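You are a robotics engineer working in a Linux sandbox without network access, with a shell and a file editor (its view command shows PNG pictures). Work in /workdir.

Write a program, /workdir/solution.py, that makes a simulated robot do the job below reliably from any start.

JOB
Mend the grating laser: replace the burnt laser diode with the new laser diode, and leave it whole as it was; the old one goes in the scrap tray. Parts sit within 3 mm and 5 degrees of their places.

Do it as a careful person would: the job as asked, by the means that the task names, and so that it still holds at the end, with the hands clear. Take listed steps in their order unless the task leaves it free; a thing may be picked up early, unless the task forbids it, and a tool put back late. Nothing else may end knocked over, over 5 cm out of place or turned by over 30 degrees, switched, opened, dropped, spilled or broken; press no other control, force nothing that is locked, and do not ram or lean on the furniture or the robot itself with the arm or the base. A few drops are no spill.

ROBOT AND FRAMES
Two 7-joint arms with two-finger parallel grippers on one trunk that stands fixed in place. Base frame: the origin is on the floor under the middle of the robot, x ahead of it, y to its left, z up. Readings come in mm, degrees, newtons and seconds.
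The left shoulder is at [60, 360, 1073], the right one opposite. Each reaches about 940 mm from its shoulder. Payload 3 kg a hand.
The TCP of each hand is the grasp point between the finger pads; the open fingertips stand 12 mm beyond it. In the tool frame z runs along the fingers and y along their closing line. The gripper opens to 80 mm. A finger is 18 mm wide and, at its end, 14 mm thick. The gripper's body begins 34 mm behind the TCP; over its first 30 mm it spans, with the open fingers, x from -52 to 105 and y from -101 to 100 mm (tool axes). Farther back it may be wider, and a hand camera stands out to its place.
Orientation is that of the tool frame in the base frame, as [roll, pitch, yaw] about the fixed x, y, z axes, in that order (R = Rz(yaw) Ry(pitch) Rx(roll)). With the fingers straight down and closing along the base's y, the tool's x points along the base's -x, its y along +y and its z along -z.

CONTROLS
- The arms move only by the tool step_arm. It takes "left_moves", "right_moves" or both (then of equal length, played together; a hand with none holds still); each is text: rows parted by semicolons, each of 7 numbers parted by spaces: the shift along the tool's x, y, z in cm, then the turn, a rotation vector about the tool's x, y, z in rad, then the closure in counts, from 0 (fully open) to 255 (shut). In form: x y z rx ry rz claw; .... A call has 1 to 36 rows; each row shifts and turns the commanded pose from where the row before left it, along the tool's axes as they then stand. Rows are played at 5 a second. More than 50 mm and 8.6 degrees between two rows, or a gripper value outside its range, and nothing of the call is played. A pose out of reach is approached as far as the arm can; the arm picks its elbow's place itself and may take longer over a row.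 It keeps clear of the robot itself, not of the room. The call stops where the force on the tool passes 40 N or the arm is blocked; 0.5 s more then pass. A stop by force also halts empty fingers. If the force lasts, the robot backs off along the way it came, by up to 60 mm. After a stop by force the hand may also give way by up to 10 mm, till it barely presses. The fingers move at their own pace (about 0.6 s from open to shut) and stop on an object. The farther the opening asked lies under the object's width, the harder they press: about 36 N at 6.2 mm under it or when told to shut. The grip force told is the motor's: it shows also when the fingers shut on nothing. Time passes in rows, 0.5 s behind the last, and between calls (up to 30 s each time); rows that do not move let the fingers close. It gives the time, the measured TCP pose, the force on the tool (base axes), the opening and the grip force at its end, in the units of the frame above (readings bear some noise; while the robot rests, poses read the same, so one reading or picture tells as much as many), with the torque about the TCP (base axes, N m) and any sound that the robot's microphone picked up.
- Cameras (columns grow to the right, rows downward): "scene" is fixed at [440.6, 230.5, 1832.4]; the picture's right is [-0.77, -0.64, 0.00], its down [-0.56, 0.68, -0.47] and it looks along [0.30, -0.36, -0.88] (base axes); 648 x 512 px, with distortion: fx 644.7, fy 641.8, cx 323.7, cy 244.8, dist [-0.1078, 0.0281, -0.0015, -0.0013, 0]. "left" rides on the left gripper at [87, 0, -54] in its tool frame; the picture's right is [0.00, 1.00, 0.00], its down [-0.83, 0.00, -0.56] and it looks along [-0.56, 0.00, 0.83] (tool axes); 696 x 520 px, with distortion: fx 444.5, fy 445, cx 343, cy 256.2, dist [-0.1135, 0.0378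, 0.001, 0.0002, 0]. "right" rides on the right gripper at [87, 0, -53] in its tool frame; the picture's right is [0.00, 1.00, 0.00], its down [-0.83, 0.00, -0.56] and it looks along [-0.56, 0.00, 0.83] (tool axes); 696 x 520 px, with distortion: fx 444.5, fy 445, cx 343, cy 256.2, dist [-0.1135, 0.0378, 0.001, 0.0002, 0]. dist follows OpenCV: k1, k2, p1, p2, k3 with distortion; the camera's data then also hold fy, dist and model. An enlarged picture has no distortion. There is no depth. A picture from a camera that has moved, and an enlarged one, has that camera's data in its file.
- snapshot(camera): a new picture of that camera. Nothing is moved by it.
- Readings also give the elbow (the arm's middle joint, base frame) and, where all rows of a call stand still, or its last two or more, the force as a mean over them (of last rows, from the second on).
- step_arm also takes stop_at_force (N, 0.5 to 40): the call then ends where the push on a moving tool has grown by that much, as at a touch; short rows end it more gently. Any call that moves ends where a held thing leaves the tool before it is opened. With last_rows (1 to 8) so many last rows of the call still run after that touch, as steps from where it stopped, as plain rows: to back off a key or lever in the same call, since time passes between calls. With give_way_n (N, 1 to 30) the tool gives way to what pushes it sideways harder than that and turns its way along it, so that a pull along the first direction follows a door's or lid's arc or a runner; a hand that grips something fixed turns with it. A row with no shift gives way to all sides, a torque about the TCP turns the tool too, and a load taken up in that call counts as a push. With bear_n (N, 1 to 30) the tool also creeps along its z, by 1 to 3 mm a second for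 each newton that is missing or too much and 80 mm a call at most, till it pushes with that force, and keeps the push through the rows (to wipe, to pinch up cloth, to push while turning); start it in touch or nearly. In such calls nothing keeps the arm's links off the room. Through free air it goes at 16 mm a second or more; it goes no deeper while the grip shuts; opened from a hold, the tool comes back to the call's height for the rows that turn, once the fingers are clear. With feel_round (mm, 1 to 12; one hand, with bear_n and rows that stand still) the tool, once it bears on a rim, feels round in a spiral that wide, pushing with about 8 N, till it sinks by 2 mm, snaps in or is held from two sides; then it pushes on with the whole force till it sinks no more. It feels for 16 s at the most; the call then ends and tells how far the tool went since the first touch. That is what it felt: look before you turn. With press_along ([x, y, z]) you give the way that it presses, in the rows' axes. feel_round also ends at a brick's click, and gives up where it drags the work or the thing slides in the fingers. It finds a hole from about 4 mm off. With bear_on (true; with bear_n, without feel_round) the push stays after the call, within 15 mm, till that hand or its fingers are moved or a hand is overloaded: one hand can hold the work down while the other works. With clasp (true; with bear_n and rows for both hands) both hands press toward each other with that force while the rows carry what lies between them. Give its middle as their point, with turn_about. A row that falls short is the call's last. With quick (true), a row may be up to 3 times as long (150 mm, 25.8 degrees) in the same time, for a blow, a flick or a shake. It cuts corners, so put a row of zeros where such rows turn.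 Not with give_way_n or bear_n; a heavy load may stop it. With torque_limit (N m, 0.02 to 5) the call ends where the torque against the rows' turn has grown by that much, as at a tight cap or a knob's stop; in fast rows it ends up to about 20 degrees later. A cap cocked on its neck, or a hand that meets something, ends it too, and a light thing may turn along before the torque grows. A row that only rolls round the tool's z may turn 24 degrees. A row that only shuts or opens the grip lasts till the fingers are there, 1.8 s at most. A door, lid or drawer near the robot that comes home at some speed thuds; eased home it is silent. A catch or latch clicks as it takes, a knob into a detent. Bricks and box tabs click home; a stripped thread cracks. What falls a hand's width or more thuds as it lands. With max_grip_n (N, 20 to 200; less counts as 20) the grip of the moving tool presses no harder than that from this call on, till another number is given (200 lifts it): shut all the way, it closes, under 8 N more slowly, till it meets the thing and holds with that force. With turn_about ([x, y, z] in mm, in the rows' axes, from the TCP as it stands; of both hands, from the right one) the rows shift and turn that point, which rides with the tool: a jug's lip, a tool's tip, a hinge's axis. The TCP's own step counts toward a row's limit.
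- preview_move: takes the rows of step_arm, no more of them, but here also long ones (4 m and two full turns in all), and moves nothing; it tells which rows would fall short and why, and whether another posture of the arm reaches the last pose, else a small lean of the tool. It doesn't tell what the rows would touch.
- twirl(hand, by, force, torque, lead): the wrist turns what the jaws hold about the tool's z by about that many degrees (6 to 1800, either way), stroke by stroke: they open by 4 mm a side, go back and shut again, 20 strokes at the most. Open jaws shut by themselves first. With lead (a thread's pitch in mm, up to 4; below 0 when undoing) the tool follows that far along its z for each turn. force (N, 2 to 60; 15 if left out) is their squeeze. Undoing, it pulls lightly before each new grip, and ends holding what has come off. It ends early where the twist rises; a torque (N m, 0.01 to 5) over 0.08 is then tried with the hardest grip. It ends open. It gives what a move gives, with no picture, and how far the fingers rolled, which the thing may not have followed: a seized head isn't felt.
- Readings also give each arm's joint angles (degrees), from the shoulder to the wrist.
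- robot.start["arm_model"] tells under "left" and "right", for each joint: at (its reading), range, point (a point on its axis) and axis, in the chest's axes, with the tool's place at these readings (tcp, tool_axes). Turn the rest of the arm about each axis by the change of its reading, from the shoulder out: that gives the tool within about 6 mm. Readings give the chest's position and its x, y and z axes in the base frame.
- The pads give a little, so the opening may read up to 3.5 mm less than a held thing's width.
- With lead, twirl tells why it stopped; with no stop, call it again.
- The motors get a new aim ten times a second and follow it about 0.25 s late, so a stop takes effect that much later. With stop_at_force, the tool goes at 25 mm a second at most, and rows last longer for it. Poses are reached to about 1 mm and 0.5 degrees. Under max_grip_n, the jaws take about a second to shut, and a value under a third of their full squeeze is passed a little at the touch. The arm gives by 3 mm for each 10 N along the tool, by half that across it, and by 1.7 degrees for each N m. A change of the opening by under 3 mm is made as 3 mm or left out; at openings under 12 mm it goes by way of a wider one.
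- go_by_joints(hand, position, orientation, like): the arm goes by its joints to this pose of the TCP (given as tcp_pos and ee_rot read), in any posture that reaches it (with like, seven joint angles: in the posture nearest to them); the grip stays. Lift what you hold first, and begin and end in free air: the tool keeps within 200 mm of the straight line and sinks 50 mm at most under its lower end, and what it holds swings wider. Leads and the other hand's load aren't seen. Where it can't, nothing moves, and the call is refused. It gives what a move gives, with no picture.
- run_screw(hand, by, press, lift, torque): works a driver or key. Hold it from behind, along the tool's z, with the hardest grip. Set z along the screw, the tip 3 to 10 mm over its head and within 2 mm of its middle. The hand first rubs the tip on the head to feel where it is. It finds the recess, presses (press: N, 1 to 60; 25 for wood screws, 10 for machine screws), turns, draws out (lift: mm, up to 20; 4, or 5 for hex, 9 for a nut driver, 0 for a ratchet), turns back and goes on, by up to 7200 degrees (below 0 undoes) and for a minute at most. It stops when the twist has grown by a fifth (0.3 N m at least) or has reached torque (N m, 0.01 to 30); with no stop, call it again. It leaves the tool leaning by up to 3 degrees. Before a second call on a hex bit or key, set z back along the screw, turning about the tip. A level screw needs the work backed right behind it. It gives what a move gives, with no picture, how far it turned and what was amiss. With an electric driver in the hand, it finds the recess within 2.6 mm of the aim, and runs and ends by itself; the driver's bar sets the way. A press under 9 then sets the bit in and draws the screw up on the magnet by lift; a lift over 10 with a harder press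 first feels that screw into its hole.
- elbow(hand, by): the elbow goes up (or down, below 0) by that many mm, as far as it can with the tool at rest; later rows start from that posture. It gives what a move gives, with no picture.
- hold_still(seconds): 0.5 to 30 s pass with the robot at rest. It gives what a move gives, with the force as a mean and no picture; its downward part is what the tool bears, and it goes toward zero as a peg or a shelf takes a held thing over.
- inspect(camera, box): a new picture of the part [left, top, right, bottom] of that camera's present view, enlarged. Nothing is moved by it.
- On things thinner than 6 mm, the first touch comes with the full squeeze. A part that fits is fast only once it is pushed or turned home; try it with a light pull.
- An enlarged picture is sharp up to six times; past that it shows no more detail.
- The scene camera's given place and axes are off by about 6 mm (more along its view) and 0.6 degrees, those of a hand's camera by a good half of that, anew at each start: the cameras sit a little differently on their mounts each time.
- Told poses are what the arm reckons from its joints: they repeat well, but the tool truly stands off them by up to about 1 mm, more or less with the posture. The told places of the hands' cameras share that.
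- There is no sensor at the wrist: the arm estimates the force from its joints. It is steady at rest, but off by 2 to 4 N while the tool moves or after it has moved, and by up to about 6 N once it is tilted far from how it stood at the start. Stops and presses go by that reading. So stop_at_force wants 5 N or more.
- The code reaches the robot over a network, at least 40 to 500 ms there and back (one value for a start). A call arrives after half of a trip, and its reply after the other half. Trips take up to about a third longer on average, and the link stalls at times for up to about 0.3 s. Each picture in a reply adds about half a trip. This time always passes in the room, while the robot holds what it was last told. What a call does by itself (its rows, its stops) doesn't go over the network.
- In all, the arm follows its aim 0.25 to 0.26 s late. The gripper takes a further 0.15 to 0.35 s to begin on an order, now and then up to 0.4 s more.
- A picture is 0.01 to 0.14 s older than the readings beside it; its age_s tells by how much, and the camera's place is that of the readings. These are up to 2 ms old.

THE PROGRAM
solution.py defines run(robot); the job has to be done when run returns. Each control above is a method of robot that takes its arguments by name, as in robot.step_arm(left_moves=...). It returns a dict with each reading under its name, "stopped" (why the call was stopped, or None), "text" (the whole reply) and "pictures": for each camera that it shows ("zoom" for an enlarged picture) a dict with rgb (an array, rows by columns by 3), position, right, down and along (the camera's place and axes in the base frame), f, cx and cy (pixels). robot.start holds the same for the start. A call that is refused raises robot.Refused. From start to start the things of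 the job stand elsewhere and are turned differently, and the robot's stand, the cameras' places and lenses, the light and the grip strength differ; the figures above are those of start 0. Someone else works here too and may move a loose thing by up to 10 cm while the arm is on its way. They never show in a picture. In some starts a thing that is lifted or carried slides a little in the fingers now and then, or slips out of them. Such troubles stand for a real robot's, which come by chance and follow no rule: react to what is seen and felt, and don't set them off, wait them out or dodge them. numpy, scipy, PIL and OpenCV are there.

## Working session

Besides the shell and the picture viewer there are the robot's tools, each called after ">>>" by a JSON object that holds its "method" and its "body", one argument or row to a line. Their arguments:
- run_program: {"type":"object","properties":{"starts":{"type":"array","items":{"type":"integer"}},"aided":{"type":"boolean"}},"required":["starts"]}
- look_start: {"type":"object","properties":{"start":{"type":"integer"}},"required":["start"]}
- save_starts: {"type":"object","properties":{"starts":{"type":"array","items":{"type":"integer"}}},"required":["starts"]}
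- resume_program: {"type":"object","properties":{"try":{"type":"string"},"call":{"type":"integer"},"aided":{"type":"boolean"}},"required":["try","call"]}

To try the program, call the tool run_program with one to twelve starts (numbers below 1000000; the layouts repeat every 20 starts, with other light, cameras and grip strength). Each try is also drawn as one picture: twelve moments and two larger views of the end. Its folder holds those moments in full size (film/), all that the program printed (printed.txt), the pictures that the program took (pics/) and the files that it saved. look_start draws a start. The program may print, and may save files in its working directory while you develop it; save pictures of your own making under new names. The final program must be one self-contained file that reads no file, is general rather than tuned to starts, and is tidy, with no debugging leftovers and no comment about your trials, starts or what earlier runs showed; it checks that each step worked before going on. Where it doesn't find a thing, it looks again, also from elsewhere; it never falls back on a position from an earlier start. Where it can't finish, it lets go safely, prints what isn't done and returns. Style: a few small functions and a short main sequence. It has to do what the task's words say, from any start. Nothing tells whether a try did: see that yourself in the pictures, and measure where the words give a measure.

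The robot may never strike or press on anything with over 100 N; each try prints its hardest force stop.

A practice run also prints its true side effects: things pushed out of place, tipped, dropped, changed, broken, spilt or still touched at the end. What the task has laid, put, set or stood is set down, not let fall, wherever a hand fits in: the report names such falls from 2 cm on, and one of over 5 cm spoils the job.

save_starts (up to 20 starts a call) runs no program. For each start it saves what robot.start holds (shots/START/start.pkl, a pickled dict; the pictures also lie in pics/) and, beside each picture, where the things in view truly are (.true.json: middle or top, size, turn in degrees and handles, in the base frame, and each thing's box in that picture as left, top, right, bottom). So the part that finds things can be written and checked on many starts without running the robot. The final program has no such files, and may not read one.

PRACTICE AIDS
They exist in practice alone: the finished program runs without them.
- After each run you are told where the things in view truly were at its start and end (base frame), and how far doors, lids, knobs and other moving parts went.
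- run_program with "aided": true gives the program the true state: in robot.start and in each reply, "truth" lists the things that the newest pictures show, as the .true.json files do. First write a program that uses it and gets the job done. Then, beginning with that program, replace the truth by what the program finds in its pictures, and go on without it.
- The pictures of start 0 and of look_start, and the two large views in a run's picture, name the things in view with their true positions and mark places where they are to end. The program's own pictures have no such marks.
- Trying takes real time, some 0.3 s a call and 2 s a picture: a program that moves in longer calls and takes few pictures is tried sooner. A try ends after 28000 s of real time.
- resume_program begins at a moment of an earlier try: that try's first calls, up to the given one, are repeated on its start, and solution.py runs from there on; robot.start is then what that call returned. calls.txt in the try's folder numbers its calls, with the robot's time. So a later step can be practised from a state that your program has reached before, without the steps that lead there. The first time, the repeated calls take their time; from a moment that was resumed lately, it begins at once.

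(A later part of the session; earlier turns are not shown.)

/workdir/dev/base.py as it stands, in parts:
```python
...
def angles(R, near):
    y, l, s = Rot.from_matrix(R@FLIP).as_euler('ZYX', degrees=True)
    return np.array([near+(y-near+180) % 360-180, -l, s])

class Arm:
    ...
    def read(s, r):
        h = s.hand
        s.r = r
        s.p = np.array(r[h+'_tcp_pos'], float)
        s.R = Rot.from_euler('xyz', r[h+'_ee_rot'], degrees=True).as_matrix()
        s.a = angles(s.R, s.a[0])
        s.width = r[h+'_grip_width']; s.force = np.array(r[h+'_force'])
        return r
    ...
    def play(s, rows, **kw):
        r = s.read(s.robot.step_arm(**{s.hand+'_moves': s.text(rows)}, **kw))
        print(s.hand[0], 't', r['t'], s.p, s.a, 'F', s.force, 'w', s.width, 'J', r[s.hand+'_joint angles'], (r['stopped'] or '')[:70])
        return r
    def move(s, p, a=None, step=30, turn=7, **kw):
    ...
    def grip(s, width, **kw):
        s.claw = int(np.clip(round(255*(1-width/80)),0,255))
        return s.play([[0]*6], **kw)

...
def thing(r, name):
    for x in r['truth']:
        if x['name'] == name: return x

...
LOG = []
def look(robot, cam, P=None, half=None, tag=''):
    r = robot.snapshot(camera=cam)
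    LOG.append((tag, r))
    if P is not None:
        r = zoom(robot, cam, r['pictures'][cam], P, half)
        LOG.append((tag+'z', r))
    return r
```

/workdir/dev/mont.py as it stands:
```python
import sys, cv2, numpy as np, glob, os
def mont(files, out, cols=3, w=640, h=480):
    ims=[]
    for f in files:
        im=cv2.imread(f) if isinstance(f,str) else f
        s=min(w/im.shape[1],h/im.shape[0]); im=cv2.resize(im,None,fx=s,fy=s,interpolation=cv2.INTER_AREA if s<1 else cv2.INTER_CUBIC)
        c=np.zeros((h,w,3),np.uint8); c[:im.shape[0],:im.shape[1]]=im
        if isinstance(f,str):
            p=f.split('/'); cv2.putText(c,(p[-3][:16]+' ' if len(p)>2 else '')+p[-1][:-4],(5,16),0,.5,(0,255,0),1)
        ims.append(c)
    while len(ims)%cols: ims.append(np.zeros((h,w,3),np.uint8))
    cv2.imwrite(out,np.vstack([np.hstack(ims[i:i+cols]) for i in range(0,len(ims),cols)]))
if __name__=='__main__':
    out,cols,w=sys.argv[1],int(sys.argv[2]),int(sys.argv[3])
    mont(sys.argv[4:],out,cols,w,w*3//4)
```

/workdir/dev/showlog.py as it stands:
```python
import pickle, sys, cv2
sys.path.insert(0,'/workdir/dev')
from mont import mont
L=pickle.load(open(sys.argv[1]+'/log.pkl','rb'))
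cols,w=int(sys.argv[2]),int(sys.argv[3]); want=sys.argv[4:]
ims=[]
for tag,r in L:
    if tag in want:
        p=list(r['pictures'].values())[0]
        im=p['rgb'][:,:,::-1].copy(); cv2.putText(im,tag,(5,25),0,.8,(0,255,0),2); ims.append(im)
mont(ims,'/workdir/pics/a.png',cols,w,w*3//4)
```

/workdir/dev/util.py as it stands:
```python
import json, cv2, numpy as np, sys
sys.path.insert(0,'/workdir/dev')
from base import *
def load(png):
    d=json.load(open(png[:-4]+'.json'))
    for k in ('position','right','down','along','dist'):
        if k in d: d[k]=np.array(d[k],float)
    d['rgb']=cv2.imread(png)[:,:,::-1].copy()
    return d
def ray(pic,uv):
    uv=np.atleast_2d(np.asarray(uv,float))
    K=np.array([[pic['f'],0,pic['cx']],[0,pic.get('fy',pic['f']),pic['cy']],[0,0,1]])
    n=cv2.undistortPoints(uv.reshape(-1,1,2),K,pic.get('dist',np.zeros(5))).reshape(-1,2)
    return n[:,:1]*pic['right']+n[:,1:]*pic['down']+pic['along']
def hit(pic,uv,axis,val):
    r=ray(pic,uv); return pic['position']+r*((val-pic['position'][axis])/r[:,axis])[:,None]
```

>>> {"method": "run_program", "body": {
  "starts": [2,5,6,12],
  "aided": true
}}

```text
start 2: the program ran to its end; ended at 80 s after 74 calls; force stops 0; side effects: ecdl burnt is still touched; picture: runs/007_start2/film.png
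truly, at the start (base frame, mm): grating laser middle [765.0, -111.0, 895.0], turned -121.0 degrees; laser hood middle [764.0, -111.0, 932.0], turned -121.0 degrees; new laser diode middle [675.0, -48.0, 878.0], turned -6.0 degrees; ecdl scrap top [591.0, -135.0, 874.0], turned -90.0 degrees; ball driver middle [647.0, 163.0, 881.0], turned 80.0 degrees; scrap tray middle [591.0, -135.0, 881.0], turned -90.0 degrees; diode holder middle [590.0, -32.0, 879.0], turned -90.0 degrees; white lint-free cloth middle [732.0, -348.0, 871.0], its own corners [[615.0, -479.0, 874.0], [854.0, -467.0, 871.0], [844.0, -225.0, 871.0], [605.0, -237.0, 871.0]], 100% lying open; cap middle [970.0, 150.0, 999.0], turned 0.0 degrees
truly, at the end (base frame, mm): grating laser middle [766.0, -110.0, 895.0], turned -121.0 degrees; laser hood middle [763.0, -329.0, 909.0], turned -121.0 degrees; new laser diode middle [675.0, -48.0, 878.0], turned -6.0 degrees; burnt laser diode middle [781.0, -85.0, 937.0], turned -122.0 degrees; scrap tray middle [591.0, -135.0, 881.0], turned -90.0 degrees; diode holder middle [590.0, -32.0, 879.0], turned -90.0 degrees; laser leaflet middle [986.0, -234.0, 1003.0], turned -90.0 degrees; ball driver middle [647.0, 163.0, 881.0], turned 80.0 degrees; white lint-free cloth middle [732.0, -348.0, 870.0], its own corners [[615.0, -479.0, 874.0], [854.0, -467.0, 871.0], [844.0, -225.0, 871.0], [605.0, -237.0, 871.0]], 100% lying open; top tool cabinet drawer middle [732.0, -290.0, 744.0], slid to 0.0 (shut 0.0, open 445.0); lab bottle middle [970.0, 150.0, 938.0], turned 0.0 degrees; cap middle [970.0, 150.0, 999.0], turned 0.0 degrees; second tool cabinet drawer middle [732.0, -290.0, 609.0], slid to 0.0 (shut 0.0, open 445.0)
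truly, parts that move: top tool cabinet drawer slides from 0 (shut) to 445 (open) mm: 0 at the start, 0 to 0 on the way, 0 at the end; second tool cabinet drawer slides from 0 (shut) to 445 (open) mm: 0 at the start, 0 to 0 on the way, 0 at the end
3, 15.3] 
    old [781.0, -85.0, 924.0] 1 laser [765.0, -111.0, 895.0] 0 [870.0, 920.0] []
r t 70.7 [781.8 -85.3 936.1] [20.3 30.5 -0.2] F [ 3.8 -1.3  7.2] w 15.1 J [8.6, 38.1, 12.9, 95.7, -21.5, 17.3, 15.3] 
    old [781.0, -85.0, 924.0] 1 laser [765.0, -111.0, 895.0] 0 [870.0, 920.0] []
r t 71.5 [781.8 -85.3 936.1] [20.3 30.4 -0.2] F [ 4.5 -0.8  4.3] w 15.1 J [8.6, 38.1, 12.9, 95.7, -21.4, 17.4, 15.2] 
    old [781.0, -85.0, 924.0] 1 laser [765.0, -111.0, 895.0] 0 [870.0, 920.0] []
r t 72.3 [781.8 -85.3 936.1] [20.3 30.4 -0.2] F [ 4.8 -0.8  2.8] w 15.1 J [8.6, 38.1, 12.9, 95.7, -21.4, 17.5, 15.2] 
    old [781.0, -85.0, 924.0] 1 laser [765.0, -111.0, 895.0] 0 [870.0, 920.0] []
r t 73.2 [781.8 -85.3 936.1] [20.3 30.3 -0.2] F [ 5.4 -0.3 -0.3] w 15.1 J [8.6, 38.1, 13.0, 95.7, -21.4, 17.6, 15.2] 
    old [781.0, -85.0, 924.0] 1 laser [765.0, -111.0, 895.0] 0 [870.0, 920.0] []
r t 74.0 [781.7 -85.3 936.1] [20.3 30.3 -0.2] F [ 5.6 -0.1 -1.7] w 15.1 J [8.6, 38.1, 13.0, 95.6, -21.3, 17.6, 15.2] 
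    old [781.0, -85.0, 924.0] 1 laser [765.0, -111.0, 895.0] 0 [870.0, 920.0] []
r t 74.8 [781.7 -85.3 936.1] [20.3 30.2 -0.2] F [ 6.4  0.4 -4.5] w 15.1 J [8.5, 38.1, 13.0, 95.6, -21.3, 17.7, 15.1] 
    old [781.0, -85.0, 924.0] 1 laser [765.0, -111.0, 895.0] 0 [870.0, 920.0] []
r t 75.7 [781.7 -85.3 936.1] [20.2 30.1 -0.1] F [ 6.8  0.7 -5.8] w 15.1 J [8.5, 38.1, 13.1, 95.6, -21.3, 17.8, 15.1] 
    old [781.0, -85.0, 924.0] 1 laser [765.0, -111.0, 895.0] 0 [870.0, 920.0] []
r t 76.5 [781.4 -85.2 936.1] [20.3 30.  -0.1] F [ 6.7  1.  -9.1] w 15.1 J [8.4, 38.1, 13.2, 95.6, -21.2, 18.0, 15.0] 
    old [780.0, -85.0, 924.0] 1 laser [765.0, -111.0, 895.0] 0 [870.0, 920.0] []
r t 77.3 [781.5 -85.2 936.1] [20.2 29.8 -0.1] F [  5.9   0.6 -10.1] w 15.1 J [8.4, 38.1, 13.2, 95.4, -21.1, 18.3, 14.9] 
    old [780.0, -85.0, 924.0] 1 laser [765.0, -111.0, 895.0] 0 [870.0, 920.0] []
r t 78.2 [781.  -85.  936.3] [20.2 29.7  0. ] F [  4.2   1.9 -11.6] w 15.1 J [8.3, 38.1, 13.4, 95.5, -21.0, 18.5, 14.8] 
    old [780.0, -85.0, 924.0] 0 laser [765.0, -110.0, 895.0] 0 [870.0, 920.0] []
r t 79.0 [780.6 -84.7 936.5] [20.2 29.5 -0. ] F [  2.2   1.3 -12.3] w 15.1 J [8.4, 37.9, 13.4, 95.5, -20.9, 18.7, 14.8] 
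    old [779.0, -84.0, 924.0] 0 laser [764.0, -110.0, 895.0] 0 [870.0, 921.0] []
r t 80.0 [782.1 -84.9 949.1] [20.2 30.2 -0.1] F [-0.8  0.5  0.7] w 15.1 J [8.1, 37.0, 13.7, 95.5, -20.7, 19.0, 14.6] 
    old [781.0, -85.0, 937.0] 1 laser [766.0, -110.0, 895.0] 0 [870.0, 920.0] ['heard: pop']

start 5: the program ran to its end; ended at 82 s after 74 calls; force stops 0; side effects: ecdl burnt is still touched; picture: runs/007_start5/film.png
truly, at the start (base frame, mm): grating laser middle [741.0, -136.0, 895.0], turned -79.0 degrees; laser hood middle [739.0, -137.0, 932.0], turned -79.0 degrees; new laser diode middle [670.0, -4.0, 878.0], turned 98.0 degrees; ecdl scrap top [611.0, -111.0, 874.0], turned 2.0 degrees; ball driver middle [647.0, 163.0, 881.0], turned 80.0 degrees; white lint-free cloth middle [732.0, -348.0, 871.0], its own corners [[615.0, -479.0, 874.0], [854.0, -467.0, 871.0], [844.0, -225.0, 871.0], [605.0, -237.0, 871.0]], 100% lying open; diode holder middle [618.0, -34.0, 879.0], turned -80.0 degrees; scrap tray middle [611.0, -111.0, 881.0], turned 2.0 degrees; cap middle [970.0, 150.0, 999.0], turned 0.0 degrees; lab bottle middle [970.0, 150.0, 938.0], turned 0.0 degrees; top tool cabinet drawer middle [732.0, -290.0, 744.0], slid to 0.0 (shut 0.0, open 445.0); laser leaflet middle [973.0, -279.0, 1003.0], turned -92.0 degrees
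truly, at the end (base frame, mm): grating laser middle [741.0, -134.0, 898.0], turned -79.0 degrees; laser hood middle [737.0, -359.0, 909.0], turned -79.0 degrees; new laser diode middle [670.0, -4.0, 878.0], turned 98.0 degrees; burnt laser diode middle [735.0, -106.0, 930.0], turned -79.0 degrees; ecdl scrap top [611.0, -111.0, 874.0], turned 2.0 degrees; scrap tray middle [611.0, -111.0, 881.0], turned 2.0 degrees; diode holder middle [618.0, -34.0, 879.0], turned -80.0 degrees; white lint-free cloth middle [732.0, -348.0, 870.0], its own corners [[615.0, -479.0, 874.0], [854.0, -467.0, 871.0], [844.0, -225.0, 871.0], [605.0, -237.0, 871.0]], 100% lying open; ball driver middle [647.0, 163.0, 881.0], turned 80.0 degrees; laser leaflet middle [973.0, -279.0, 1003.0], turned -92.0 degrees; lab bottle middle [970.0, 150.0, 938.0], turned 0.0 degrees; cap middle [970.0, 150.0, 999.0], turned 0.0 degrees; second tool cabinet drawer middle [732.0, -290.0, 609.0], slid to 0.0 (shut 0.0, open 445.0)
truly, parts that move: top tool cabinet drawer slides from 0 (shut) to 445 (open) mm: 0 at the start, 0 to 0 on the way, 0 at the end; second tool cabinet drawer slides from 0 (shut) to 445 (open) mm: 0 at the start, 0 to 0 on the way, 0 at the end
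895.0] 0 [870.0, 920.0] []
r t 72.4 [ 735.9 -103.5  939. ] [19.9 30.3  0.6] F [-5.8  4.4  3.3] w 15.2 J [10.1, 30.1, 10.1, 108.7, -15.9, 11.7, 12.2] 
    old [735.0, -104.0, 925.0] 1 laser [740.0, -133.0, 895.0] 0 [870.0, 920.0] []
r t 73.2 [ 735.9 -103.5  939. ] [19.9 30.2  0.6] F [-5.7  4.4  1.5] w 15.2 J [10.1, 30.1, 10.1, 108.7, -15.9, 11.8, 12.2] 
    old [735.0, -104.0, 925.0] 1 laser [740.0, -133.0, 895.0] 0 [870.0, 920.0] []
r t 74.1 [ 735.9 -103.5  939. ] [19.9 30.2  0.6] F [-4.8  4.9 -1.5] w 15.2 J [10.1, 30.1, 10.1, 108.7, -15.9, 11.9, 12.2] 
    old [735.0, -104.0, 925.0] 1 laser [740.0, -133.0, 895.0] 0 [870.0, 920.0] []
r t 74.9 [ 736.  -103.5  939. ] [19.9 30.1  0.7] F [-4.4  5.  -3. ] w 15.2 J [10.1, 30.1, 10.2, 108.7, -15.8, 12.0, 12.2] 
    old [735.0, -104.0, 925.0] 1 laser [740.0, -133.0, 895.0] 0 [870.0, 920.0] []
r t 75.8 [ 736.  -103.5  939. ] [19.8 30.   0.7] F [-3.7  5.4 -6.1] w 15.2 J [10.1, 30.0, 10.2, 108.7, -15.8, 12.1, 12.1] 
    old [735.0, -104.0, 925.0] 1 laser [740.0, -133.0, 895.0] 0 [870.0, 920.0] []
r t 76.6 [ 736.  -103.5  939. ] [19.8 30.   0.7] F [-3.   5.7 -9.5] w 15.2 J [10.0, 30.0, 10.2, 108.6, -15.8, 12.2, 12.1] 
    old [735.0, -104.0, 925.0] 1 laser [740.0, -133.0, 895.0] 0 [870.0, 920.0] []
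r t 77.4 [ 736.2 -103.6  939.2] [19.8 29.9  0.7] F [ -2.2   5.8 -10.7] w 15.2 J [10.0, 30.0, 10.3, 108.6, -15.7, 12.2, 12.1] 
    old [735.0, -104.0, 925.0] 1 laser [741.0, -133.0, 895.0] 0 [870.0, 920.0] []
r t 78.2 [ 736.8 -104.   940.2] [19.8 29.9  0.7] F [ -1.9   5.3 -11.6] w 15.2 J [9.9, 29.9, 10.3, 108.6, -15.6, 12.4, 12.0] 
    old [735.0, -104.0, 926.0] 1 laser [741.0, -133.0, 896.0] 1 [870.0, 922.0] []
r t 79.1 [ 736.5 -104.7  941.6] [19.8 29.9  0.6] F [ -1.    3.9 -12.4] w 15.2 J [9.9, 29.7, 10.3, 108.7, -15.7, 12.5, 12.0] 
    old [735.0, -105.0, 928.0] 1 laser [741.0, -134.0, 897.0] 2 [870.0, 924.0] []
r t 79.9 [ 736.4 -105.   942.6] [19.8 29.9  0.6] F [ -0.6   2.9 -13. ] w 15.2 J [9.9, 29.6, 10.3, 108.7, -15.6, 12.6, 12.0] 
    old [735.0, -105.0, 928.0] 1 laser [741.0, -134.0, 897.0] 2 [870.0, 925.0] []
r t 80.8 [ 736.7 -105.5  943.7] [19.8 29.8  0.5] F [  0.    3.5 -13. ] w 15.2 J [9.9, 29.5, 10.3, 108.7, -15.6, 12.8, 11.9] 
    old [735.0, -106.0, 929.0] 1 laser [741.0, -134.0, 898.0] 3 [870.0, 926.0] []
r t 81.6 [ 736.5 -106.1  944.3] [19.8 29.8  0.5] F [ -0.5   2.5 -13.3] w 15.2 J [9.8, 29.4, 10.4, 108.7, -15.5, 13.0, 11.9] 
    old [735.0, -106.0, 930.0] 1 laser [741.0, -134.0, 898.0] 3 [870.0, 927.0] []

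start 6: the program ran to its end; ended at 78 s after 73 calls; force stops 0; side effects: ecdl burnt is still touched; picture: runs/007_start6/film.png
truly, at the start (base frame, mm): grating laser middle [776.0, -84.0, 895.0], turned -95.0 degrees; laser hood middle [774.0, -84.0, 932.0], turned -95.0 degrees; new laser diode middle [797.0, 20.0, 878.0], turned 91.0 degrees; ecdl scrap top [624.0, -74.0, 874.0], turned 52.0 degrees; ball driver middle [647.0, 213.0, 881.0], turned 80.0 degrees; diode holder middle [590.0, 18.0, 879.0], turned -90.0 degrees; scrap tray middle [624.0, -74.0, 881.0], turned 52.0 degrees; white lint-free cloth middle [732.0, -298.0, 871.0], its own corners [[615.0, -429.0, 874.0], [854.0, -417.0, 871.0], [844.0, -175.0, 871.0], [605.0, -187.0, 871.0]], 100% lying open
truly, at the end (base frame, mm): grating laser middle [777.0, -83.0, 895.0], turned -96.0 degrees; laser hood middle [773.0, -304.0, 909.0], turned -95.0 degrees; new laser diode middle [797.0, 20.0, 878.0], turned 91.0 degrees; burnt laser diode middle [779.0, -54.0, 936.0], turned -97.0 degrees; ecdl scrap top [624.0, -74.0, 874.0], turned 52.0 degrees; scrap tray middle [624.0, -74.0, 881.0], turned 52.0 degrees; diode holder middle [590.0, 18.0, 879.0], turned -90.0 degrees; laser leaflet middle [972.0, -177.0, 1003.0], turned -92.0 degrees; white lint-free cloth middle [732.0, -298.0, 871.0], its own corners [[615.0, -429.0, 874.0], [854.0, -417.0, 871.0], [844.0, -175.0, 871.0], [605.0, -187.0, 871.0]], 100% lying open; ball driver middle [647.0, 213.0, 881.0], turned 80.0 degrees; top tool cabinet drawer middle [732.0, -240.0, 744.0], slid to 0.0 (shut 0.0, open 445.0); lab bottle middle [970.0, 200.0, 938.0], turned 0.0 degrees; cap middle [970.0, 200.0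, 999.0], turned 0.0 degrees; second tool cabinet drawer middle [732.0, -240.0, 609.0], slid to 0.0 (shut 0.0, open 445.0)
truly, parts that move: top tool cabinet drawer slides from 0 (shut) to 445 (open) mm: 0 at the start, 0 to 0 on the way, 0 at the end; second tool cabinet drawer slides from 0 (shut) to 445 (open) mm: 0 at the start, 0 to 0 on the way, 0 at the end
-22.3, 19.0, 18.2] 
    old [779.0, -54.0, 924.0] 0 laser [777.0, -84.0, 895.0] 0 [870.0, 920.0] []
r t 68.8 [779.1 -53.3 936.5] [20.3 30.3 -0.1] F [ 1.4 -0.6  9.2] w 14.9 J [12.1, 39.6, 11.9, 92.7, -22.2, 19.1, 18.2] 
    old [779.0, -54.0, 924.0] 0 laser [777.0, -84.0, 895.0] 0 [870.0, 920.0] []
r t 69.6 [779.2 -53.2 936.5] [20.3 30.2 -0.1] F [ 2.4 -0.4  6.2] w 14.9 J [12.1, 39.6, 11.9, 92.7, -22.2, 19.2, 18.1] 
    old [779.0, -54.0, 924.0] 0 laser [777.0, -84.0, 895.0] 0 [870.0, 920.0] []
r t 70.4 [779.2 -53.2 936.5] [20.3 30.2 -0.1] F [ 2.4 -0.1  4.9] w 14.9 J [12.1, 39.6, 12.0, 92.6, -22.2, 19.3, 18.1] 
    old [779.0, -54.0, 924.0] 0 laser [777.0, -84.0, 895.0] 0 [870.0, 920.0] []
r t 71.2 [779.2 -53.2 936.5] [20.3 30.1 -0.1] F [3.  0.3 2. ] w 14.9 J [12.1, 39.6, 12.0, 92.6, -22.1, 19.4, 18.0] 
    old [779.0, -54.0, 924.0] 0 laser [777.0, -84.0, 895.0] 0 [870.0, 920.0] []
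r t 72.0 [779.2 -53.2 936.5] [20.3 30.  -0.1] F [3.6 0.3 0.8] w 14.9 J [12.0, 39.6, 12.0, 92.6, -22.1, 19.5, 18.0] 
    old [779.0, -54.0, 924.0] 0 laser [777.0, -84.0, 895.0] 0 [870.0, 920.0] []
r t 72.8 [779.2 -53.2 936.5] [20.3 30.  -0.1] F [ 4.2  0.7 -2.3] w 14.9 J [12.0, 39.6, 12.1, 92.6, -22.1, 19.6, 18.0] 
    old [779.0, -54.0, 924.0] 0 laser [777.0, -84.0, 895.0] 0 [870.0, 920.0] []
r t 73.6 [779.2 -53.2 936.5] [20.3 29.9 -0.1] F [ 4.5  1.  -3.8] w 14.9 J [12.0, 39.6, 12.1, 92.5, -22.0, 19.7, 17.9] 
    old [779.0, -54.0, 924.0] 0 laser [777.0, -84.0, 895.0] 0 [870.0, 920.0] []
r t 74.4 [778.8 -53.2 936.5] [20.4 29.7 -0.1] F [ 4.5  0.7 -6.9] w 14.9 J [11.9, 39.5, 12.2, 92.5, -21.9, 19.9, 17.7] 
    old [779.0, -54.0, 924.0] 0 laser [776.0, -84.0, 895.0] 0 [870.0, 920.0] []
r t 75.2 [779.5 -53.8 937.9] [20.3 29.6 -0.1] F [ -0.9  -1.8 -11.6] w 14.9 J [11.9, 39.5, 12.3, 92.4, -21.8, 20.3, 17.7] 
    old [779.0, -54.0, 925.0] 0 laser [776.0, -84.0, 896.0] 1 [870.0, 922.0] []
r t 76.0 [780.1 -53.6 941.1] [20.4 29.7 -0.2] F [  0.2  -1.8 -13.1] w 14.9 J [11.9, 39.2, 12.3, 92.3, -21.8, 20.4, 17.6] 
    old [780.0, -54.0, 928.0] 0 laser [777.0, -84.0, 897.0] 1 [870.0, 923.0] []
r t 76.8 [779.9 -53.5 941.9] [20.4 29.8 -0.2] F [-1.3 -1.4 -9.6] w 14.9 J [11.8, 39.1, 12.4, 92.4, -21.8, 20.5, 17.6] 
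    old [780.0, -54.0, 929.0] 0 laser [777.0, -84.0, 896.0] 1 [870.0, 923.0] []
r t 77.7 [778.4 -53.5 948.7] [20.4 29.9 -0.1] F [ 0.4 -1.1 -0.2] w 15.2 J [11.6, 38.4, 12.7, 92.7, -21.6, 20.7, 17.4] 
    old [779.0, -54.0, 936.0] 0 laser [777.0, -83.0, 895.0] 0 [870.0, 920.0] ['heard: pop']

start 12: the program ran to its end; ended at 93 s after 70 calls; force stops 0; side effects: ecdl burnt is still touched; picture: runs/007_start12/film.png
truly, at the start (base frame, mm): grating laser middle [756.0, -47.0, 895.0], turned -75.0 degrees; laser hood middle [755.0, -47.0, 932.0], turned -75.0 degrees; new laser diode middle [656.0, -93.0, 878.0], turned 153.0 degrees; ecdl scrap top [591.0, -85.0, 874.0], turned -90.0 degrees; ball driver middle [647.0, 213.0, 881.0], turned 80.0 degrees; diode holder middle [590.0, 18.0, 879.0], turned -90.0 degrees; scrap tray middle [591.0, -85.0, 881.0], turned -90.0 degrees; white lint-free cloth middle [732.0, -298.0, 871.0], its own corners [[615.0, -429.0, 874.0], [854.0, -417.0, 871.0], [844.0, -175.0, 871.0], [605.0, -187.0, 871.0]], 100% lying open; cap middle [970.0, 200.0, 999.0], turned 0.0 degrees; lab bottle middle [970.0, 200.0, 938.0], turned 0.0 degrees
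truly, at the end (base frame, mm): grating laser middle [756.0, -46.0, 895.0], turned -75.0 degrees; laser hood middle [753.0, -266.0, 909.0], turned -75.0 degrees; new laser diode middle [656.0, -93.0, 878.0], turned 153.0 degrees; burnt laser diode middle [748.0, -16.0, 935.0], turned -76.0 degrees; ecdl scrap top [591.0, -85.0, 874.0], turned -90.0 degrees; diode holder middle [590.0, 18.0, 879.0], turned -90.0 degrees; scrap tray middle [591.0, -85.0, 881.0], turned -90.0 degrees; ball driver middle [647.0, 213.0, 881.0], turned 80.0 degrees; laser leaflet middle [983.0, -192.0, 1003.0], turned -89.0 degrees; white lint-free cloth middle [732.0, -298.0, 870.0], its own corners [[615.0, -429.0, 874.0], [854.0, -417.0, 871.0], [844.0, -175.0, 871.0], [605.0, -187.0, 871.0]], 100% lying open; top tool cabinet drawer middle [732.0, -240.0, 744.0], slid to 0.0 (shut 0.0, open 445.0); lab bottle middle [970.0, 200.0, 938.0], turned 0.0 degrees; cap middle [970.0, 200.0, 999.0], turned 0.0 degrees; second tool cabinet drawer middle [732.0, -240.0, 609.0], slid to 0.0 (shut 0.0, open 445.0)
truly, parts that move: top tool cabinet drawer slides from 0 (shut) to 445 (open) mm: 0 at the start, 0 to 0 on the way, 0 at the end; second tool cabinet drawer slides from 0 (shut) to 445 (open) mm: 0 at the start, 0 to 0 on the way, 0 at the end
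[17.6, 37.3, 9.0, 96.2, -24.2, 17.7, 24.7] 
    old [748.0, -18.0, 924.0] 0 laser [756.0, -47.0, 895.0] 0 [870.0, 920.0] []
r t 81.4 [749.  -18.3 936.4] [19.7 30.5  0.1] F [-2.5 -4.2 16.7] w 14.8 J [17.6, 37.3, 9.0, 96.1, -24.1, 17.7, 24.7] 
    old [748.0, -18.0, 924.0] 0 laser [756.0, -47.0, 895.0] 0 [870.0, 920.0] []
r t 82.4 [749.1 -18.3 936.4] [19.7 30.4  0.1] F [-2.1 -3.5 13.7] w 14.8 J [17.6, 37.3, 9.1, 96.1, -24.1, 17.9, 24.6] 
    old [748.0, -18.0, 924.0] 0 laser [756.0, -47.0, 895.0] 0 [870.0, 920.0] []
r t 83.4 [749.1 -18.3 936.4] [19.7 30.4  0.1] F [-1.6 -3.2 12.3] w 14.8 J [17.5, 37.3, 9.1, 96.1, -24.0, 18.0, 24.6] 
    old [748.0, -18.0, 924.0] 0 laser [756.0, -47.0, 895.0] 0 [870.0, 920.0] []
r t 84.4 [749.1 -18.3 936.4] [19.7 30.3  0.1] F [-0.9 -2.6  9.6] w 14.8 J [17.5, 37.3, 9.2, 96.0, -24.0, 18.1, 24.5] 
    old [748.0, -18.0, 924.0] 0 laser [756.0, -47.0, 895.0] 0 [870.0, 920.0] []
r t 85.5 [749.2 -18.3 936.4] [19.7 30.2  0.1] F [-0.5 -2.2  8. ] w 14.8 J [17.5, 37.3, 9.2, 96.0, -23.9, 18.2, 24.4] 
    old [748.0, -18.0, 924.0] 0 laser [756.0, -47.0, 895.0] 0 [870.0, 920.0] []
r t 86.5 [749.2 -18.3 936.4] [19.7 30.1  0.1] F [ 0.2 -1.4  5.4] w 14.8 J [17.4, 37.3, 9.3, 95.9, -23.9, 18.4, 24.4] 
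    old [748.0, -18.0, 924.0] 0 laser [756.0, -47.0, 895.0] 0 [870.0, 920.0] []
r t 87.5 [749.2 -18.3 936.4] [19.7 30.   0.1] F [ 0.6 -1.4  4. ] w 14.8 J [17.3, 37.3, 9.4, 95.9, -23.8, 18.6, 24.3] 
    old [748.0, -18.0, 924.0] 0 laser [756.0, -47.0, 895.0] 0 [870.0, 920.0] []
r t 88.7 [749.2 -18.4 936.4] [19.7 29.9  0.1] F [ 0.5 -1.1 -0.6] w 14.8 J [17.3, 37.3, 9.5, 95.9, -23.7, 18.7, 24.2] 
    old [748.0, -18.0, 924.0] 1 laser [756.0, -47.0, 895.0] 0 [870.0, 920.0] []
r t 89.7 [749.3 -18.4 936.4] [19.7 29.8  0.1] F [-0.5 -1.4 -4.1] w 14.8 J [17.3, 37.3, 9.5, 95.8, -23.7, 18.8, 24.2] 
    old [748.0, -18.0, 924.0] 1 laser [756.0, -47.0, 895.0] 0 [870.0, 920.0] []
r t 90.7 [749.3 -18.3 936.5] [19.7 29.7  0.2] F [-1.5 -1.8 -9.3] w 14.8 J [17.2, 37.3, 9.6, 95.7, -23.6, 19.0, 24.0] 
    old [748.0, -18.0, 924.0] 1 laser [756.0, -47.0, 895.0] 0 [870.0, 920.0] []
r t 91.8 [749.7 -17.8 938.9] [19.6 29.7  0.2] F [-2.  -1.9 -9.4] w 14.8 J [17.1, 37.1, 9.7, 95.7, -23.4, 19.2, 23.9] 
    old [748.0, -18.0, 926.0] 1 laser [756.0, -46.0, 895.0] 0 [870.0, 920.0] []
r t 92.9 [749.3 -18.  943.1] [19.7 30.   0.1] F [-3.1 -2.6 -4.2] w 14.8 J [17.2, 36.7, 9.7, 95.8, -23.5, 19.3, 24.0] 
    old [748.0, -18.0, 930.0] 0 laser [756.0, -46.0, 895.0] 0 [870.0, 920.0] []
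```

```bash
cd /workdir; python3 - <<'EOF'
import re
for s in (2,5,6,12):
    L=open(f'runs/007_start{s}/printed.txt').read().split('\n')
    out=[]
    for i,l in enumerate(L):
        if l in('push','pull'): out.append('\n  '+l)
        if l.startswith('    old'):
            m=re.match(r'r t \S+ \[(.*?)\] \[(.*?)\] F \[(.*?)\]',L[i-1])
            z=float(m[1].split()[2]); F=float(m[3].split()[2])
            o=re.match(r'\s+old \[(.*?)\] (\d+) laser \[(.*?)\] (\d+) \[(.*?)\] (.*)',l)
            out.append(f"{z-900:.1f}/{F:.0f}/{o[1].split(',')[2].strip()[1:3]}{'^'+o[4] if o[4]!='0' else ''}{o[6] if o[6]!='[]' else ''}")
    print(s,' '.join(out).split('pull')[0])
EOF
```

```text
2 36.4/-2/24 36.4/-4/24 36.4/-6/24 36.4/-7/24 36.4/-9/24 36.5/-11/24 38.5/-15/26^1 40.2/-14/28^1 41.4/-14/28^1 45.9/-1/33['heard: pop'] 
  push 45.9/0/33 44.5/1/32 44.4/3/32 43.9/4/31 43.8/4/31 43.0/5/30 42.0/6/29 42.0/7/29 41.7/8/29 41.5/10/29 41.6/10/29 41.4/11/29 41.1/13/28 40.8/14/28 40.5/17/28 40.5/17/28 40.3/18/27 36.4/13/24['heard: snap'] 36.4/15/24 36.4/16/24 36.4/18/24 36.4/20/24 36.3/22/24 36.2/23/24 
  
5 37.7/-2/24 37.7/-6/24 37.7/-9/24 37.7/-12/24 38.8/-14/25^1 39.5/-15/25^1 40.2/-15/26^2 41.1/-16/27^2 41.7/-16/28^2 42.8/-18/29^3 44.0/-18/30^4 44.5/-18/30^4 45.5/-18/31^5 46.5/-19/32^5 
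  push 46.7/-18/32^5 46.0/-15/32^5 45.6/-14/31^5 45.6/-13/31^5 45.0/-13/31^4 43.9/-12/30^3 43.2/-12/29^3 42.6/-12/28^2 41.9/-11/28^2 40.4/-11/26^1 40.3/-11/26^1 39.0/-10/25 39.1/-8/25 39.1/-6/25 39.1/-5/25 39.1/-3/25 39.1/-2/25 39.1/0/25 39.1/2/25 39.1/3/25 39.1/5/25 39.1/6/25 39.1/8/25 39.1/10/25 
  
6 36.8/-1/24 36.8/-4/24 36.8/-8/24 36.8/-11/24 37.8/-12/24 38.2/-13/25^1 39.6/-13/26^1 40.2/-13/27 41.7/-10/28^1 47.9/2/34['heard: pop'] 
  push 46.5/2/33 45.7/3/32 45.2/5/32 45.2/6/32 44.7/6/31 44.3/6/31 43.9/7/31 43.0/8/30 42.9/9/29 42.6/10/29 42.2/12/29 42.0/13/29 41.9/13/29 41.7/14/28 41.5/16/28 41.2/17/28 40.8/19/28 40.7/19/28 40.4/21/27 36.6/17/24['heard: snap'] 36.6/18/24 36.6/19/24 36.6/21/24 36.5/22/24 
  
12 37.3/-0/24 37.3/-2/24 37.3/-3/24 37.3/-5/24 37.3/-6/24 37.4/-8/24 39.2/-10/26 40.4/-10/27 46.4/1/33['heard: pop'] 
  push 45.0/3/31 44.4/4/31 44.3/5/31 43.3/5/30 43.1/6/30 42.8/7/29 42.8/8/29 42.3/8/29 41.7/9/28 41.3/11/28 41.2/11/28 40.9/13/27 38.0/10/24['heard: snap'] 37.2/11/24 37.1/12/24 37.1/14/24 37.1/15/24 37.0/17/24 37.0/18/24 36.9/20/24 36.7/21/24 36.6/22/24 36.6/24/23 36.4/25/23 
  
```

```bash
cd /workdir; cat >> dev/base.py <<'EOF'
import builtins
_f = open('debug.txt','w') if __name__!='base' else None
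def print(*a):
    builtins.print(*a, file=_f, flush=True)
def run(robot):
    try: job(robot)
    finally: pickle.dump(LOG, open('log.pkl','wb'))
def st(r,*names):
    print('    ',[(n[:5],thing(r,n)['centre'],thing(r,n)['yaw'],thing(r,n)['tilt'],thing(r,n)['foot_top_z']) for n in names if thing(r,n)], r.get('heard'), [x for x in r['text'].split('\n') if ':' not in x or 'feel' in x or 'touch' in x])
def aim(target, cam_pos, xhint):
    al = np.asarray(target,float)-cam_pos; al/=np.linalg.norm(al)
    dn = np.asarray(xhint,float); dn = dn-al*(dn@al); dn/=np.linalg.norm(dn)
    rt = np.cross(dn, al)
    C = np.array([[0,1,0],[-.8274,0,-.5616],[-.5616,0,.8274]]).T
    R = np.stack([rt,dn,al],1)@C.T
    return np.asarray(cam_pos,float)-R@[87,0,-54], R
EOF
sed -i 's/^from base import \*/from base import project, attitude, angles, Rot, thing/' dev/util.py
cat dev/base.py > solution.py; cat >> solution.py <<'EOF'

def job(robot):
    a = Arm(robot, 'right'); b = Arm(robot,'left')
    hood = thing(robot.start, 'laser hood')
    b.move([450,420,1200], [0])
    a.grip(45)
    c = np.array(hood['centre'])
    a.move([c[0]-20,c[1],1080],[0,15]); r=look(robot,'right',tag='hood0')
    A = [hood['yaw']+180,20]
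    a.move([c[0],c[1],1010],A); r=look(robot,'right',tag='hood2')
    a.move([c[0],c[1],966],A,step=8,stop_at_force=10)
    r = a.grip(0); look(robot,'right',tag='hood3'); st(r,'laser hood','grating laser')
    p0 = a.p.copy(); a0 = a.a.copy()
    yw = np.radians(hood['yaw']); ex = np.array([np.cos(yw),np.sin(yw),0]); ey = np.array([-np.sin(yw),np.cos(yw),0])
    for dx,dy,dw in [(0,0,0),(1,0,0),(2,0,0),(3,0,0),(-2,0,0),(0,1,0),(0,2,0),(0,-2,0),(0,3,0),(0,0,1.5),(0,0,3),(0,0,0)]:
        print('offset',dx,dy,dw)
        a.move(a.p+[0,0,10],a.a,step=5)
        q = p0+ex*dx+ey*dy
        a.move(q+[0,0,9],a0+[dw,0,0])
        r = a.move(q-[0,0,6],a0+[dw,0,0],step=1,stop_at_force=9); st(r,'laser hood','grating laser'); print('     rel',(a.p-p0)@ex,(a.p-p0)@ey,(a.p-p0)[2])
    r = a.move(a.p+[0,0,62],A,step=6)
    a.move([560,-150,1150],[90,0]); a.move([560,-150,1150],[90,50])
    r=look(robot,'scene',tag='sc'); h = np.array(thing(r,'laser hood')['centre'])
    p,R = aim(h,h+[0,300,-60],[0,0,1])
    b.move([560,330,1200],[-90]); b.move(p,angles(R,-90))
    look(robot,'left',h,130,tag='under')
    b.move([560,330,1200],[-90]); b.move([450,420,1200], [0])
    a.move([560,-150,1150],A)
    a.move([c[0],c[1]-220,1030],A)
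    r = a.move([c[0],c[1]-220,938],A,step=5,stop_at_force=8)
    a.grip(40)
    a.move(a.p+[0,0,90],A)
    a.move([c[0]-20,c[1],1010],[0,10])
    r = look(robot,'right',tag='l0')
    o = thing(r,'burnt laser diode'); print(o)
    o = np.array(o['centre'])
    A = [60,40]
    a.move(o+[0,0,50],A)
    a.move(o+[0,0,12],A,step=5,stop_at_force=10)
    r=a.grip(0); p0=a.p.copy(); a0=a.a.copy()
    r=a.move(p0+[0,0,22],a0,step=1); st(r,'burnt laser diode','grating laser')
    yw = np.radians(60); ex = np.array([np.cos(yw),np.sin(yw),0]); ey = np.array([-np.sin(yw),np.cos(yw),0])
    for dx,dy in [(0,0),(1,0),(-1,0),(2,0),(-2,0),(0,1),(0,2),(3,0),(0,3)]:
        print('offset',dx,dy)
        q = p0+ex*dx+ey*dy
        a.move(q+[0,0,14],a0)
        r = a.move(q+[0,0,2],a0,step=1,stop_at_force=8); st(r,'burnt laser diode','grating laser'); print('     rel',(a.p-p0)@ex,(a.p-p0)@ey,(a.p-p0)[2])
        if (dx,dy)==(0,3):
            r = a.play([[0]*6]*10,bear_n=10,feel_round=4,press_along=list(a.R.T@[0,0,-1.])); print(r['text'][:400],r['text'][-400:]); st(r,'burnt laser diode','grating laser'); print('     rel',(a.p-p0)@ex,(a.p-p0)@ey,(a.p-p0)[2])
        a.move([a.p[0],a.p[1],p0[2]+16],a0,step=2)
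EOF
```

```text
(no output)
```

>>> {"method": "run_program", "body": {
  "starts": [12],
  "aided": true
}}

```text
start 12: the program ran to its end; ended at 200 s after 94 calls; force stops 0; side effects: ecdl burnt is still touched; picture: runs/008_start12/film.png
truly, at the start (base frame, mm): grating laser middle [756.0, -47.0, 895.0], turned -75.0 degrees; laser hood middle [755.0, -47.0, 932.0], turned -75.0 degrees; new laser diode middle [656.0, -93.0, 878.0], turned 153.0 degrees; ecdl scrap top [591.0, -85.0, 874.0], turned -90.0 degrees; ball driver middle [647.0, 213.0, 881.0], turned 80.0 degrees; diode holder middle [590.0, 18.0, 879.0], turned -90.0 degrees; scrap tray middle [591.0, -85.0, 881.0], turned -90.0 degrees; white lint-free cloth middle [732.0, -298.0, 871.0], its own corners [[615.0, -429.0, 874.0], [854.0, -417.0, 871.0], [844.0, -175.0, 871.0], [605.0, -187.0, 871.0]], 100% lying open; cap middle [970.0, 200.0, 999.0], turned 0.0 degrees; lab bottle middle [970.0, 200.0, 938.0], turned 0.0 degrees
truly, at the end (base frame, mm): grating laser middle [756.0, -47.0, 895.0], turned -75.0 degrees; laser hood middle [755.0, -268.0, 909.0], turned -75.0 degrees; burnt laser diode middle [748.0, -17.0, 940.0], turned -69.0 degrees; diode holder middle [590.0, 18.0, 879.0], turned -90.0 degrees; ball driver middle [647.0, 213.0, 881.0], turned 80.0 degrees; laser leaflet middle [983.0, -192.0, 1003.0], turned -89.0 degrees; white lint-free cloth middle [732.0, -298.0, 870.0], its own corners [[615.0, -429.0, 874.0], [854.0, -417.0, 871.0], [844.0, -175.0, 871.0], [605.0, -187.0, 871.0]], 100% lying open; top tool cabinet drawer middle [732.0, -240.0, 744.0], slid to 0.0 (shut 0.0, open 445.0); lab bottle middle [970.0, 200.0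, 938.0], turned 0.0 degrees; cap middle [970.0, 200.0, 999.0], turned 0.0 degrees; second tool cabinet drawer middle [732.0, -240.0, 609.0], slid to 0.0 (shut 0.0, open 445.0)
truly, parts that move: top tool cabinet drawer slides from 0 (shut) to 445 (open) mm: 0 at the start, 0 to 0 on the way, 0 at the end; second tool cabinet drawer slides from 0 (shut) to 445 (open) mm: 0 at the start, 0 to 0 on the way, 0 at the end
```

```bash
cd /workdir; python3 - <<'EOF'
import re
L=open('runs/008_start12/debug.txt').read().split('\n')
for i,l in enumerate(L):
    if l.startswith('offset'): print(l,end=' ')
    if l.startswith('     rel'):
        F=re.search(r'F \[(.*?)\]',L[i-2]) 
        print('rel',[round(float(x),1) for x in l.split()[1:]], F and F[1], 'stop' if 'stopped' in L[i-2] else '', L[i-1][5:150].replace('.0',''))
i=[k for k,l in enumerate(L) if l.startswith('offset 0 3')][-1]
print('\n'.join(x[:250] for x in L[i+5:] if not x.startswith(('left','right_','chest'))))
EOF
python3 dev/showlog.py runs/008_start12 2 700 under underz
```

```text
offset 0 0 0 rel [-0.2, 0.5, -0.1]  0.4 -1.8  7.1  [('laser', [754, -47, 932], -75, 0, [894, 971]), ('grati', [756, -47, 895], -75, 0, [870, 920])] None []
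offset 1 0 0 rel [0.6, -0.3, 0.2] -0.2 -1.5 -2.2 stop [('laser', [754, -48, 933], -75, 0, [894, 971]), ('grati', [756, -47, 895], -75, 0, [870, 920])] None []
offset 2 0 0 rel [2.2, 0.6, 4.4] -0.2 -0.4 -3.  stop [('laser', [755, -49, 937], -75, 1, [897, 977]), ('grati', [756, -47, 895], -75, 0, [870, 920])] None []
offset 3 0 0 rel [0.6, -0.2, 0.1] 1.8 0.6 5.3  [('laser', [754, -48, 933], -75, 0, [894, 971]), ('grati', [756, -47, 895], -75, 0, [870, 920])] None []
offset -2 0 0 rel [-1.0, 0.5, 0.3]  0.9 -4.4 -0.9 stop [('laser', [754, -46, 933], -75, 1, [894, 972]), ('grati', [756, -47, 895], -75, 0, [870, 920])] None []
offset 0 1 0 rel [0.2, 0.9, -0.1]  0.3 -0.7 -3.2 stop [('laser', [755, -47, 933], -75, 0, [894, 971]), ('grati', [756, -47, 895], -75, 0, [870, 920])] None []
offset 0 2 0 rel [0.8, 2.6, 5.3]  0.3 -2.6 -1.  stop [('laser', [756, -47, 938], -75, 1, [899, 977]), ('grati', [756, -47, 895], -75, 0, [870, 920])] None []
offset 0 -2 0 rel [0.2, -0.6, 0.0]  2.9 -1.8 -2.1 stop [('laser', [754, -48, 933], -75, 0, [894, 972]), ('grati', [756, -47, 895], -75, 0, [870, 920])] None []
offset 0 3 0 rel [-0.5, 3.6, 5.4]  0.8 -1.8 -3.  stop [('laser', [757, -46, 938], -75, 1, [899, 977]), ('grati', [756, -47, 895], -75, 0, [870, 920])] None []
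offset 0 0 1.5 rel [0.1, -0.4, 5.4] -0.9 -2.9 -3.1 stop [('laser', [754, -47, 938], -73, 0, [899, 977]), ('grati', [756, -47, 895], -75, 0, [870, 920])] None []
offset 0 0 3 rel [0.0, 0.0, 5.6] -0.6 -2.8 -3.7 stop [('laser', [754, -47, 939], -71, 0, [900, 977]), ('grati', [756, -47, 895], -75, 0, [870, 920])] None []
offset 0 0 0 rel [-0.1, 0.4, -0.4]  0.5 -2.3 -3.5 stop [('laser', [754, -47, 933], -75, 0, [894, 971]), ('grati', [756, -47, 895], -75, 0, [870, 920])] None []
offset 0 0 rel [0.1, -0.2, 5.4] -1.1 -2.2  6.1  [('burnt', [748, -18, 929], -75, 1, [912, 947]), ('grati', [756, -47, 895], -75, 0, [870, 920])] None []
offset 1 0 rel [0.1, -0.3, 5.6] -2.2 -2.2  5.9  [('burnt', [748, -18, 929], -74, 1, [912, 947]), ('grati', [756, -47, 895], -75, 0, [870, 920])] None []
offset -1 0 rel [-1.5, -0.6, 5.1] -1.5 -2.   7.5  [('burnt', [747, -19, 929], -73, 4, [911, 947]), ('grati', [756, -47, 895], -75, 0, [870, 920])] None []
offset 2 0 rel [1.9, -0.4, 9.5] -1.7 -2.1 -0.4 stop [('burnt', [749, -16, 933], -73, 3, [915, 952]), ('grati', [756, -47, 895], -75, 0, [870, 920])] None []
offset -2 0 rel [-1.4, -0.4, 5.3] -1.5 -2.1  6.4  [('burnt', [747, -19, 929], -73, 4, [911, 947]), ('grati', [756, -47, 895], -75, 0, [870, 920])] None []
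offset 0 1 rel [-0.3, 1.5, 9.6] -0.3 -1.7  0.7 stop [('burnt', [746, -17, 933], -73, 3, [915, 952]), ('grati', [756, -47, 895], -75, 0, [870, 920])] None []
offset 0 2 rel [-0.3, 1.5, 9.8] -0.1 -2.7  0.4 stop [('burnt', [746, -17, 933], -73, 3, [915, 952]), ('grati', [756, -47, 895], -75, 0, [870, 920])] None []
offset 3 0 rel [3.0, 0.0, 9.7] -0.3 -1.   0.2 stop [('burnt', [749, -15, 934], -72, 3, [915, 952]), ('grati', [756, -47, 895], -75, 0, [870, 920])] None []
offset 0 3 rel [0.1, 2.5, 9.7] -1.8 -1.5  0.3 stop [('burnt', [746, -16, 934], -73, 3, [916, 952]), ('grati', [756, -47, 895], -75, 0, [870, 920])] None []
rel [0.4, -0.5, 4.2] None stop [('burnt', [748, -18, 928], -69, 1, [911, 946]), ('grati', [756, -47, 895], -75, 0, [870, 920])] None ['the right tool we
r t 197.6 [748.7 -17.9 940.1] [59.7 40.2  0. ] F [ 0.6 -3.1  0.4] w 15.2 J [-7.9, 44.1, 38.6, 98.1, 5.8, 14.1, -50.3] stopped in row 10 (right hand): it sank and bears again, or is held fr
t: 197.6
 .1, -50.3]
right joints allow a turn about the tool's z of: [200.0, -200.0]
the right tool went since the first touch: [2.9, -1.2, -5.6]
stopped in row 10 (right hand): it sank and bears again, or is held from two sides; the commanded pose is now the measured one
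     [('burnt', [748.0, -18.0, 928.0], -69.0, 1, [911.0, 946.0]), ('grati', [756.0, -47.0, 895.0], -75.0, 0, [870.0, 920.0])] None ['the right tool went since the first touch: [2.9, -1.2, -5.6]']
     rel 0.38660254037845654 -0.4696152422706822 4.2000000000000455
r t 199.6 [748.8 -17.4 952. ] [59.7 40.2  0. ] F [ 0.3 -2.9 -0.5] w 15.2 J [-8.1, 42.9, 38.8, 98.0, 6.0, 15.2, -49.7] 
```

View /workdir/pics/a.png

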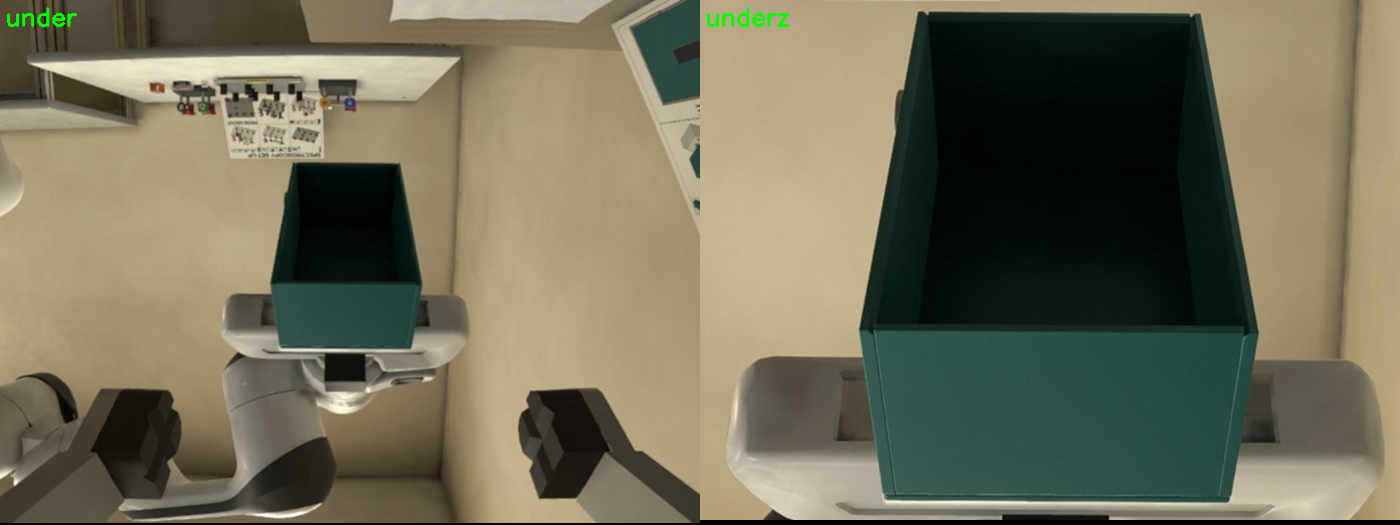

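```bash
cd /workdir; cat > dev/colstat.py <<'EOF'
import pickle, json, numpy as np, cv2
from util import *
from mont import mont
ims=[]
for s in range(20):
    d=pickle.load(open(f'/workdir/shots/{s}/start.pkl','rb'))
    for cam in ('left','right'):
        p=d['pictures'][cam]
        ims.append(p['rgb'][:,:,::-1].copy())
mont(ims[0::2][:20],'/workdir/pics/a.png',5,384,288)
EOF
cd dev; python3 colstat.py
```

```text
(no output)
```

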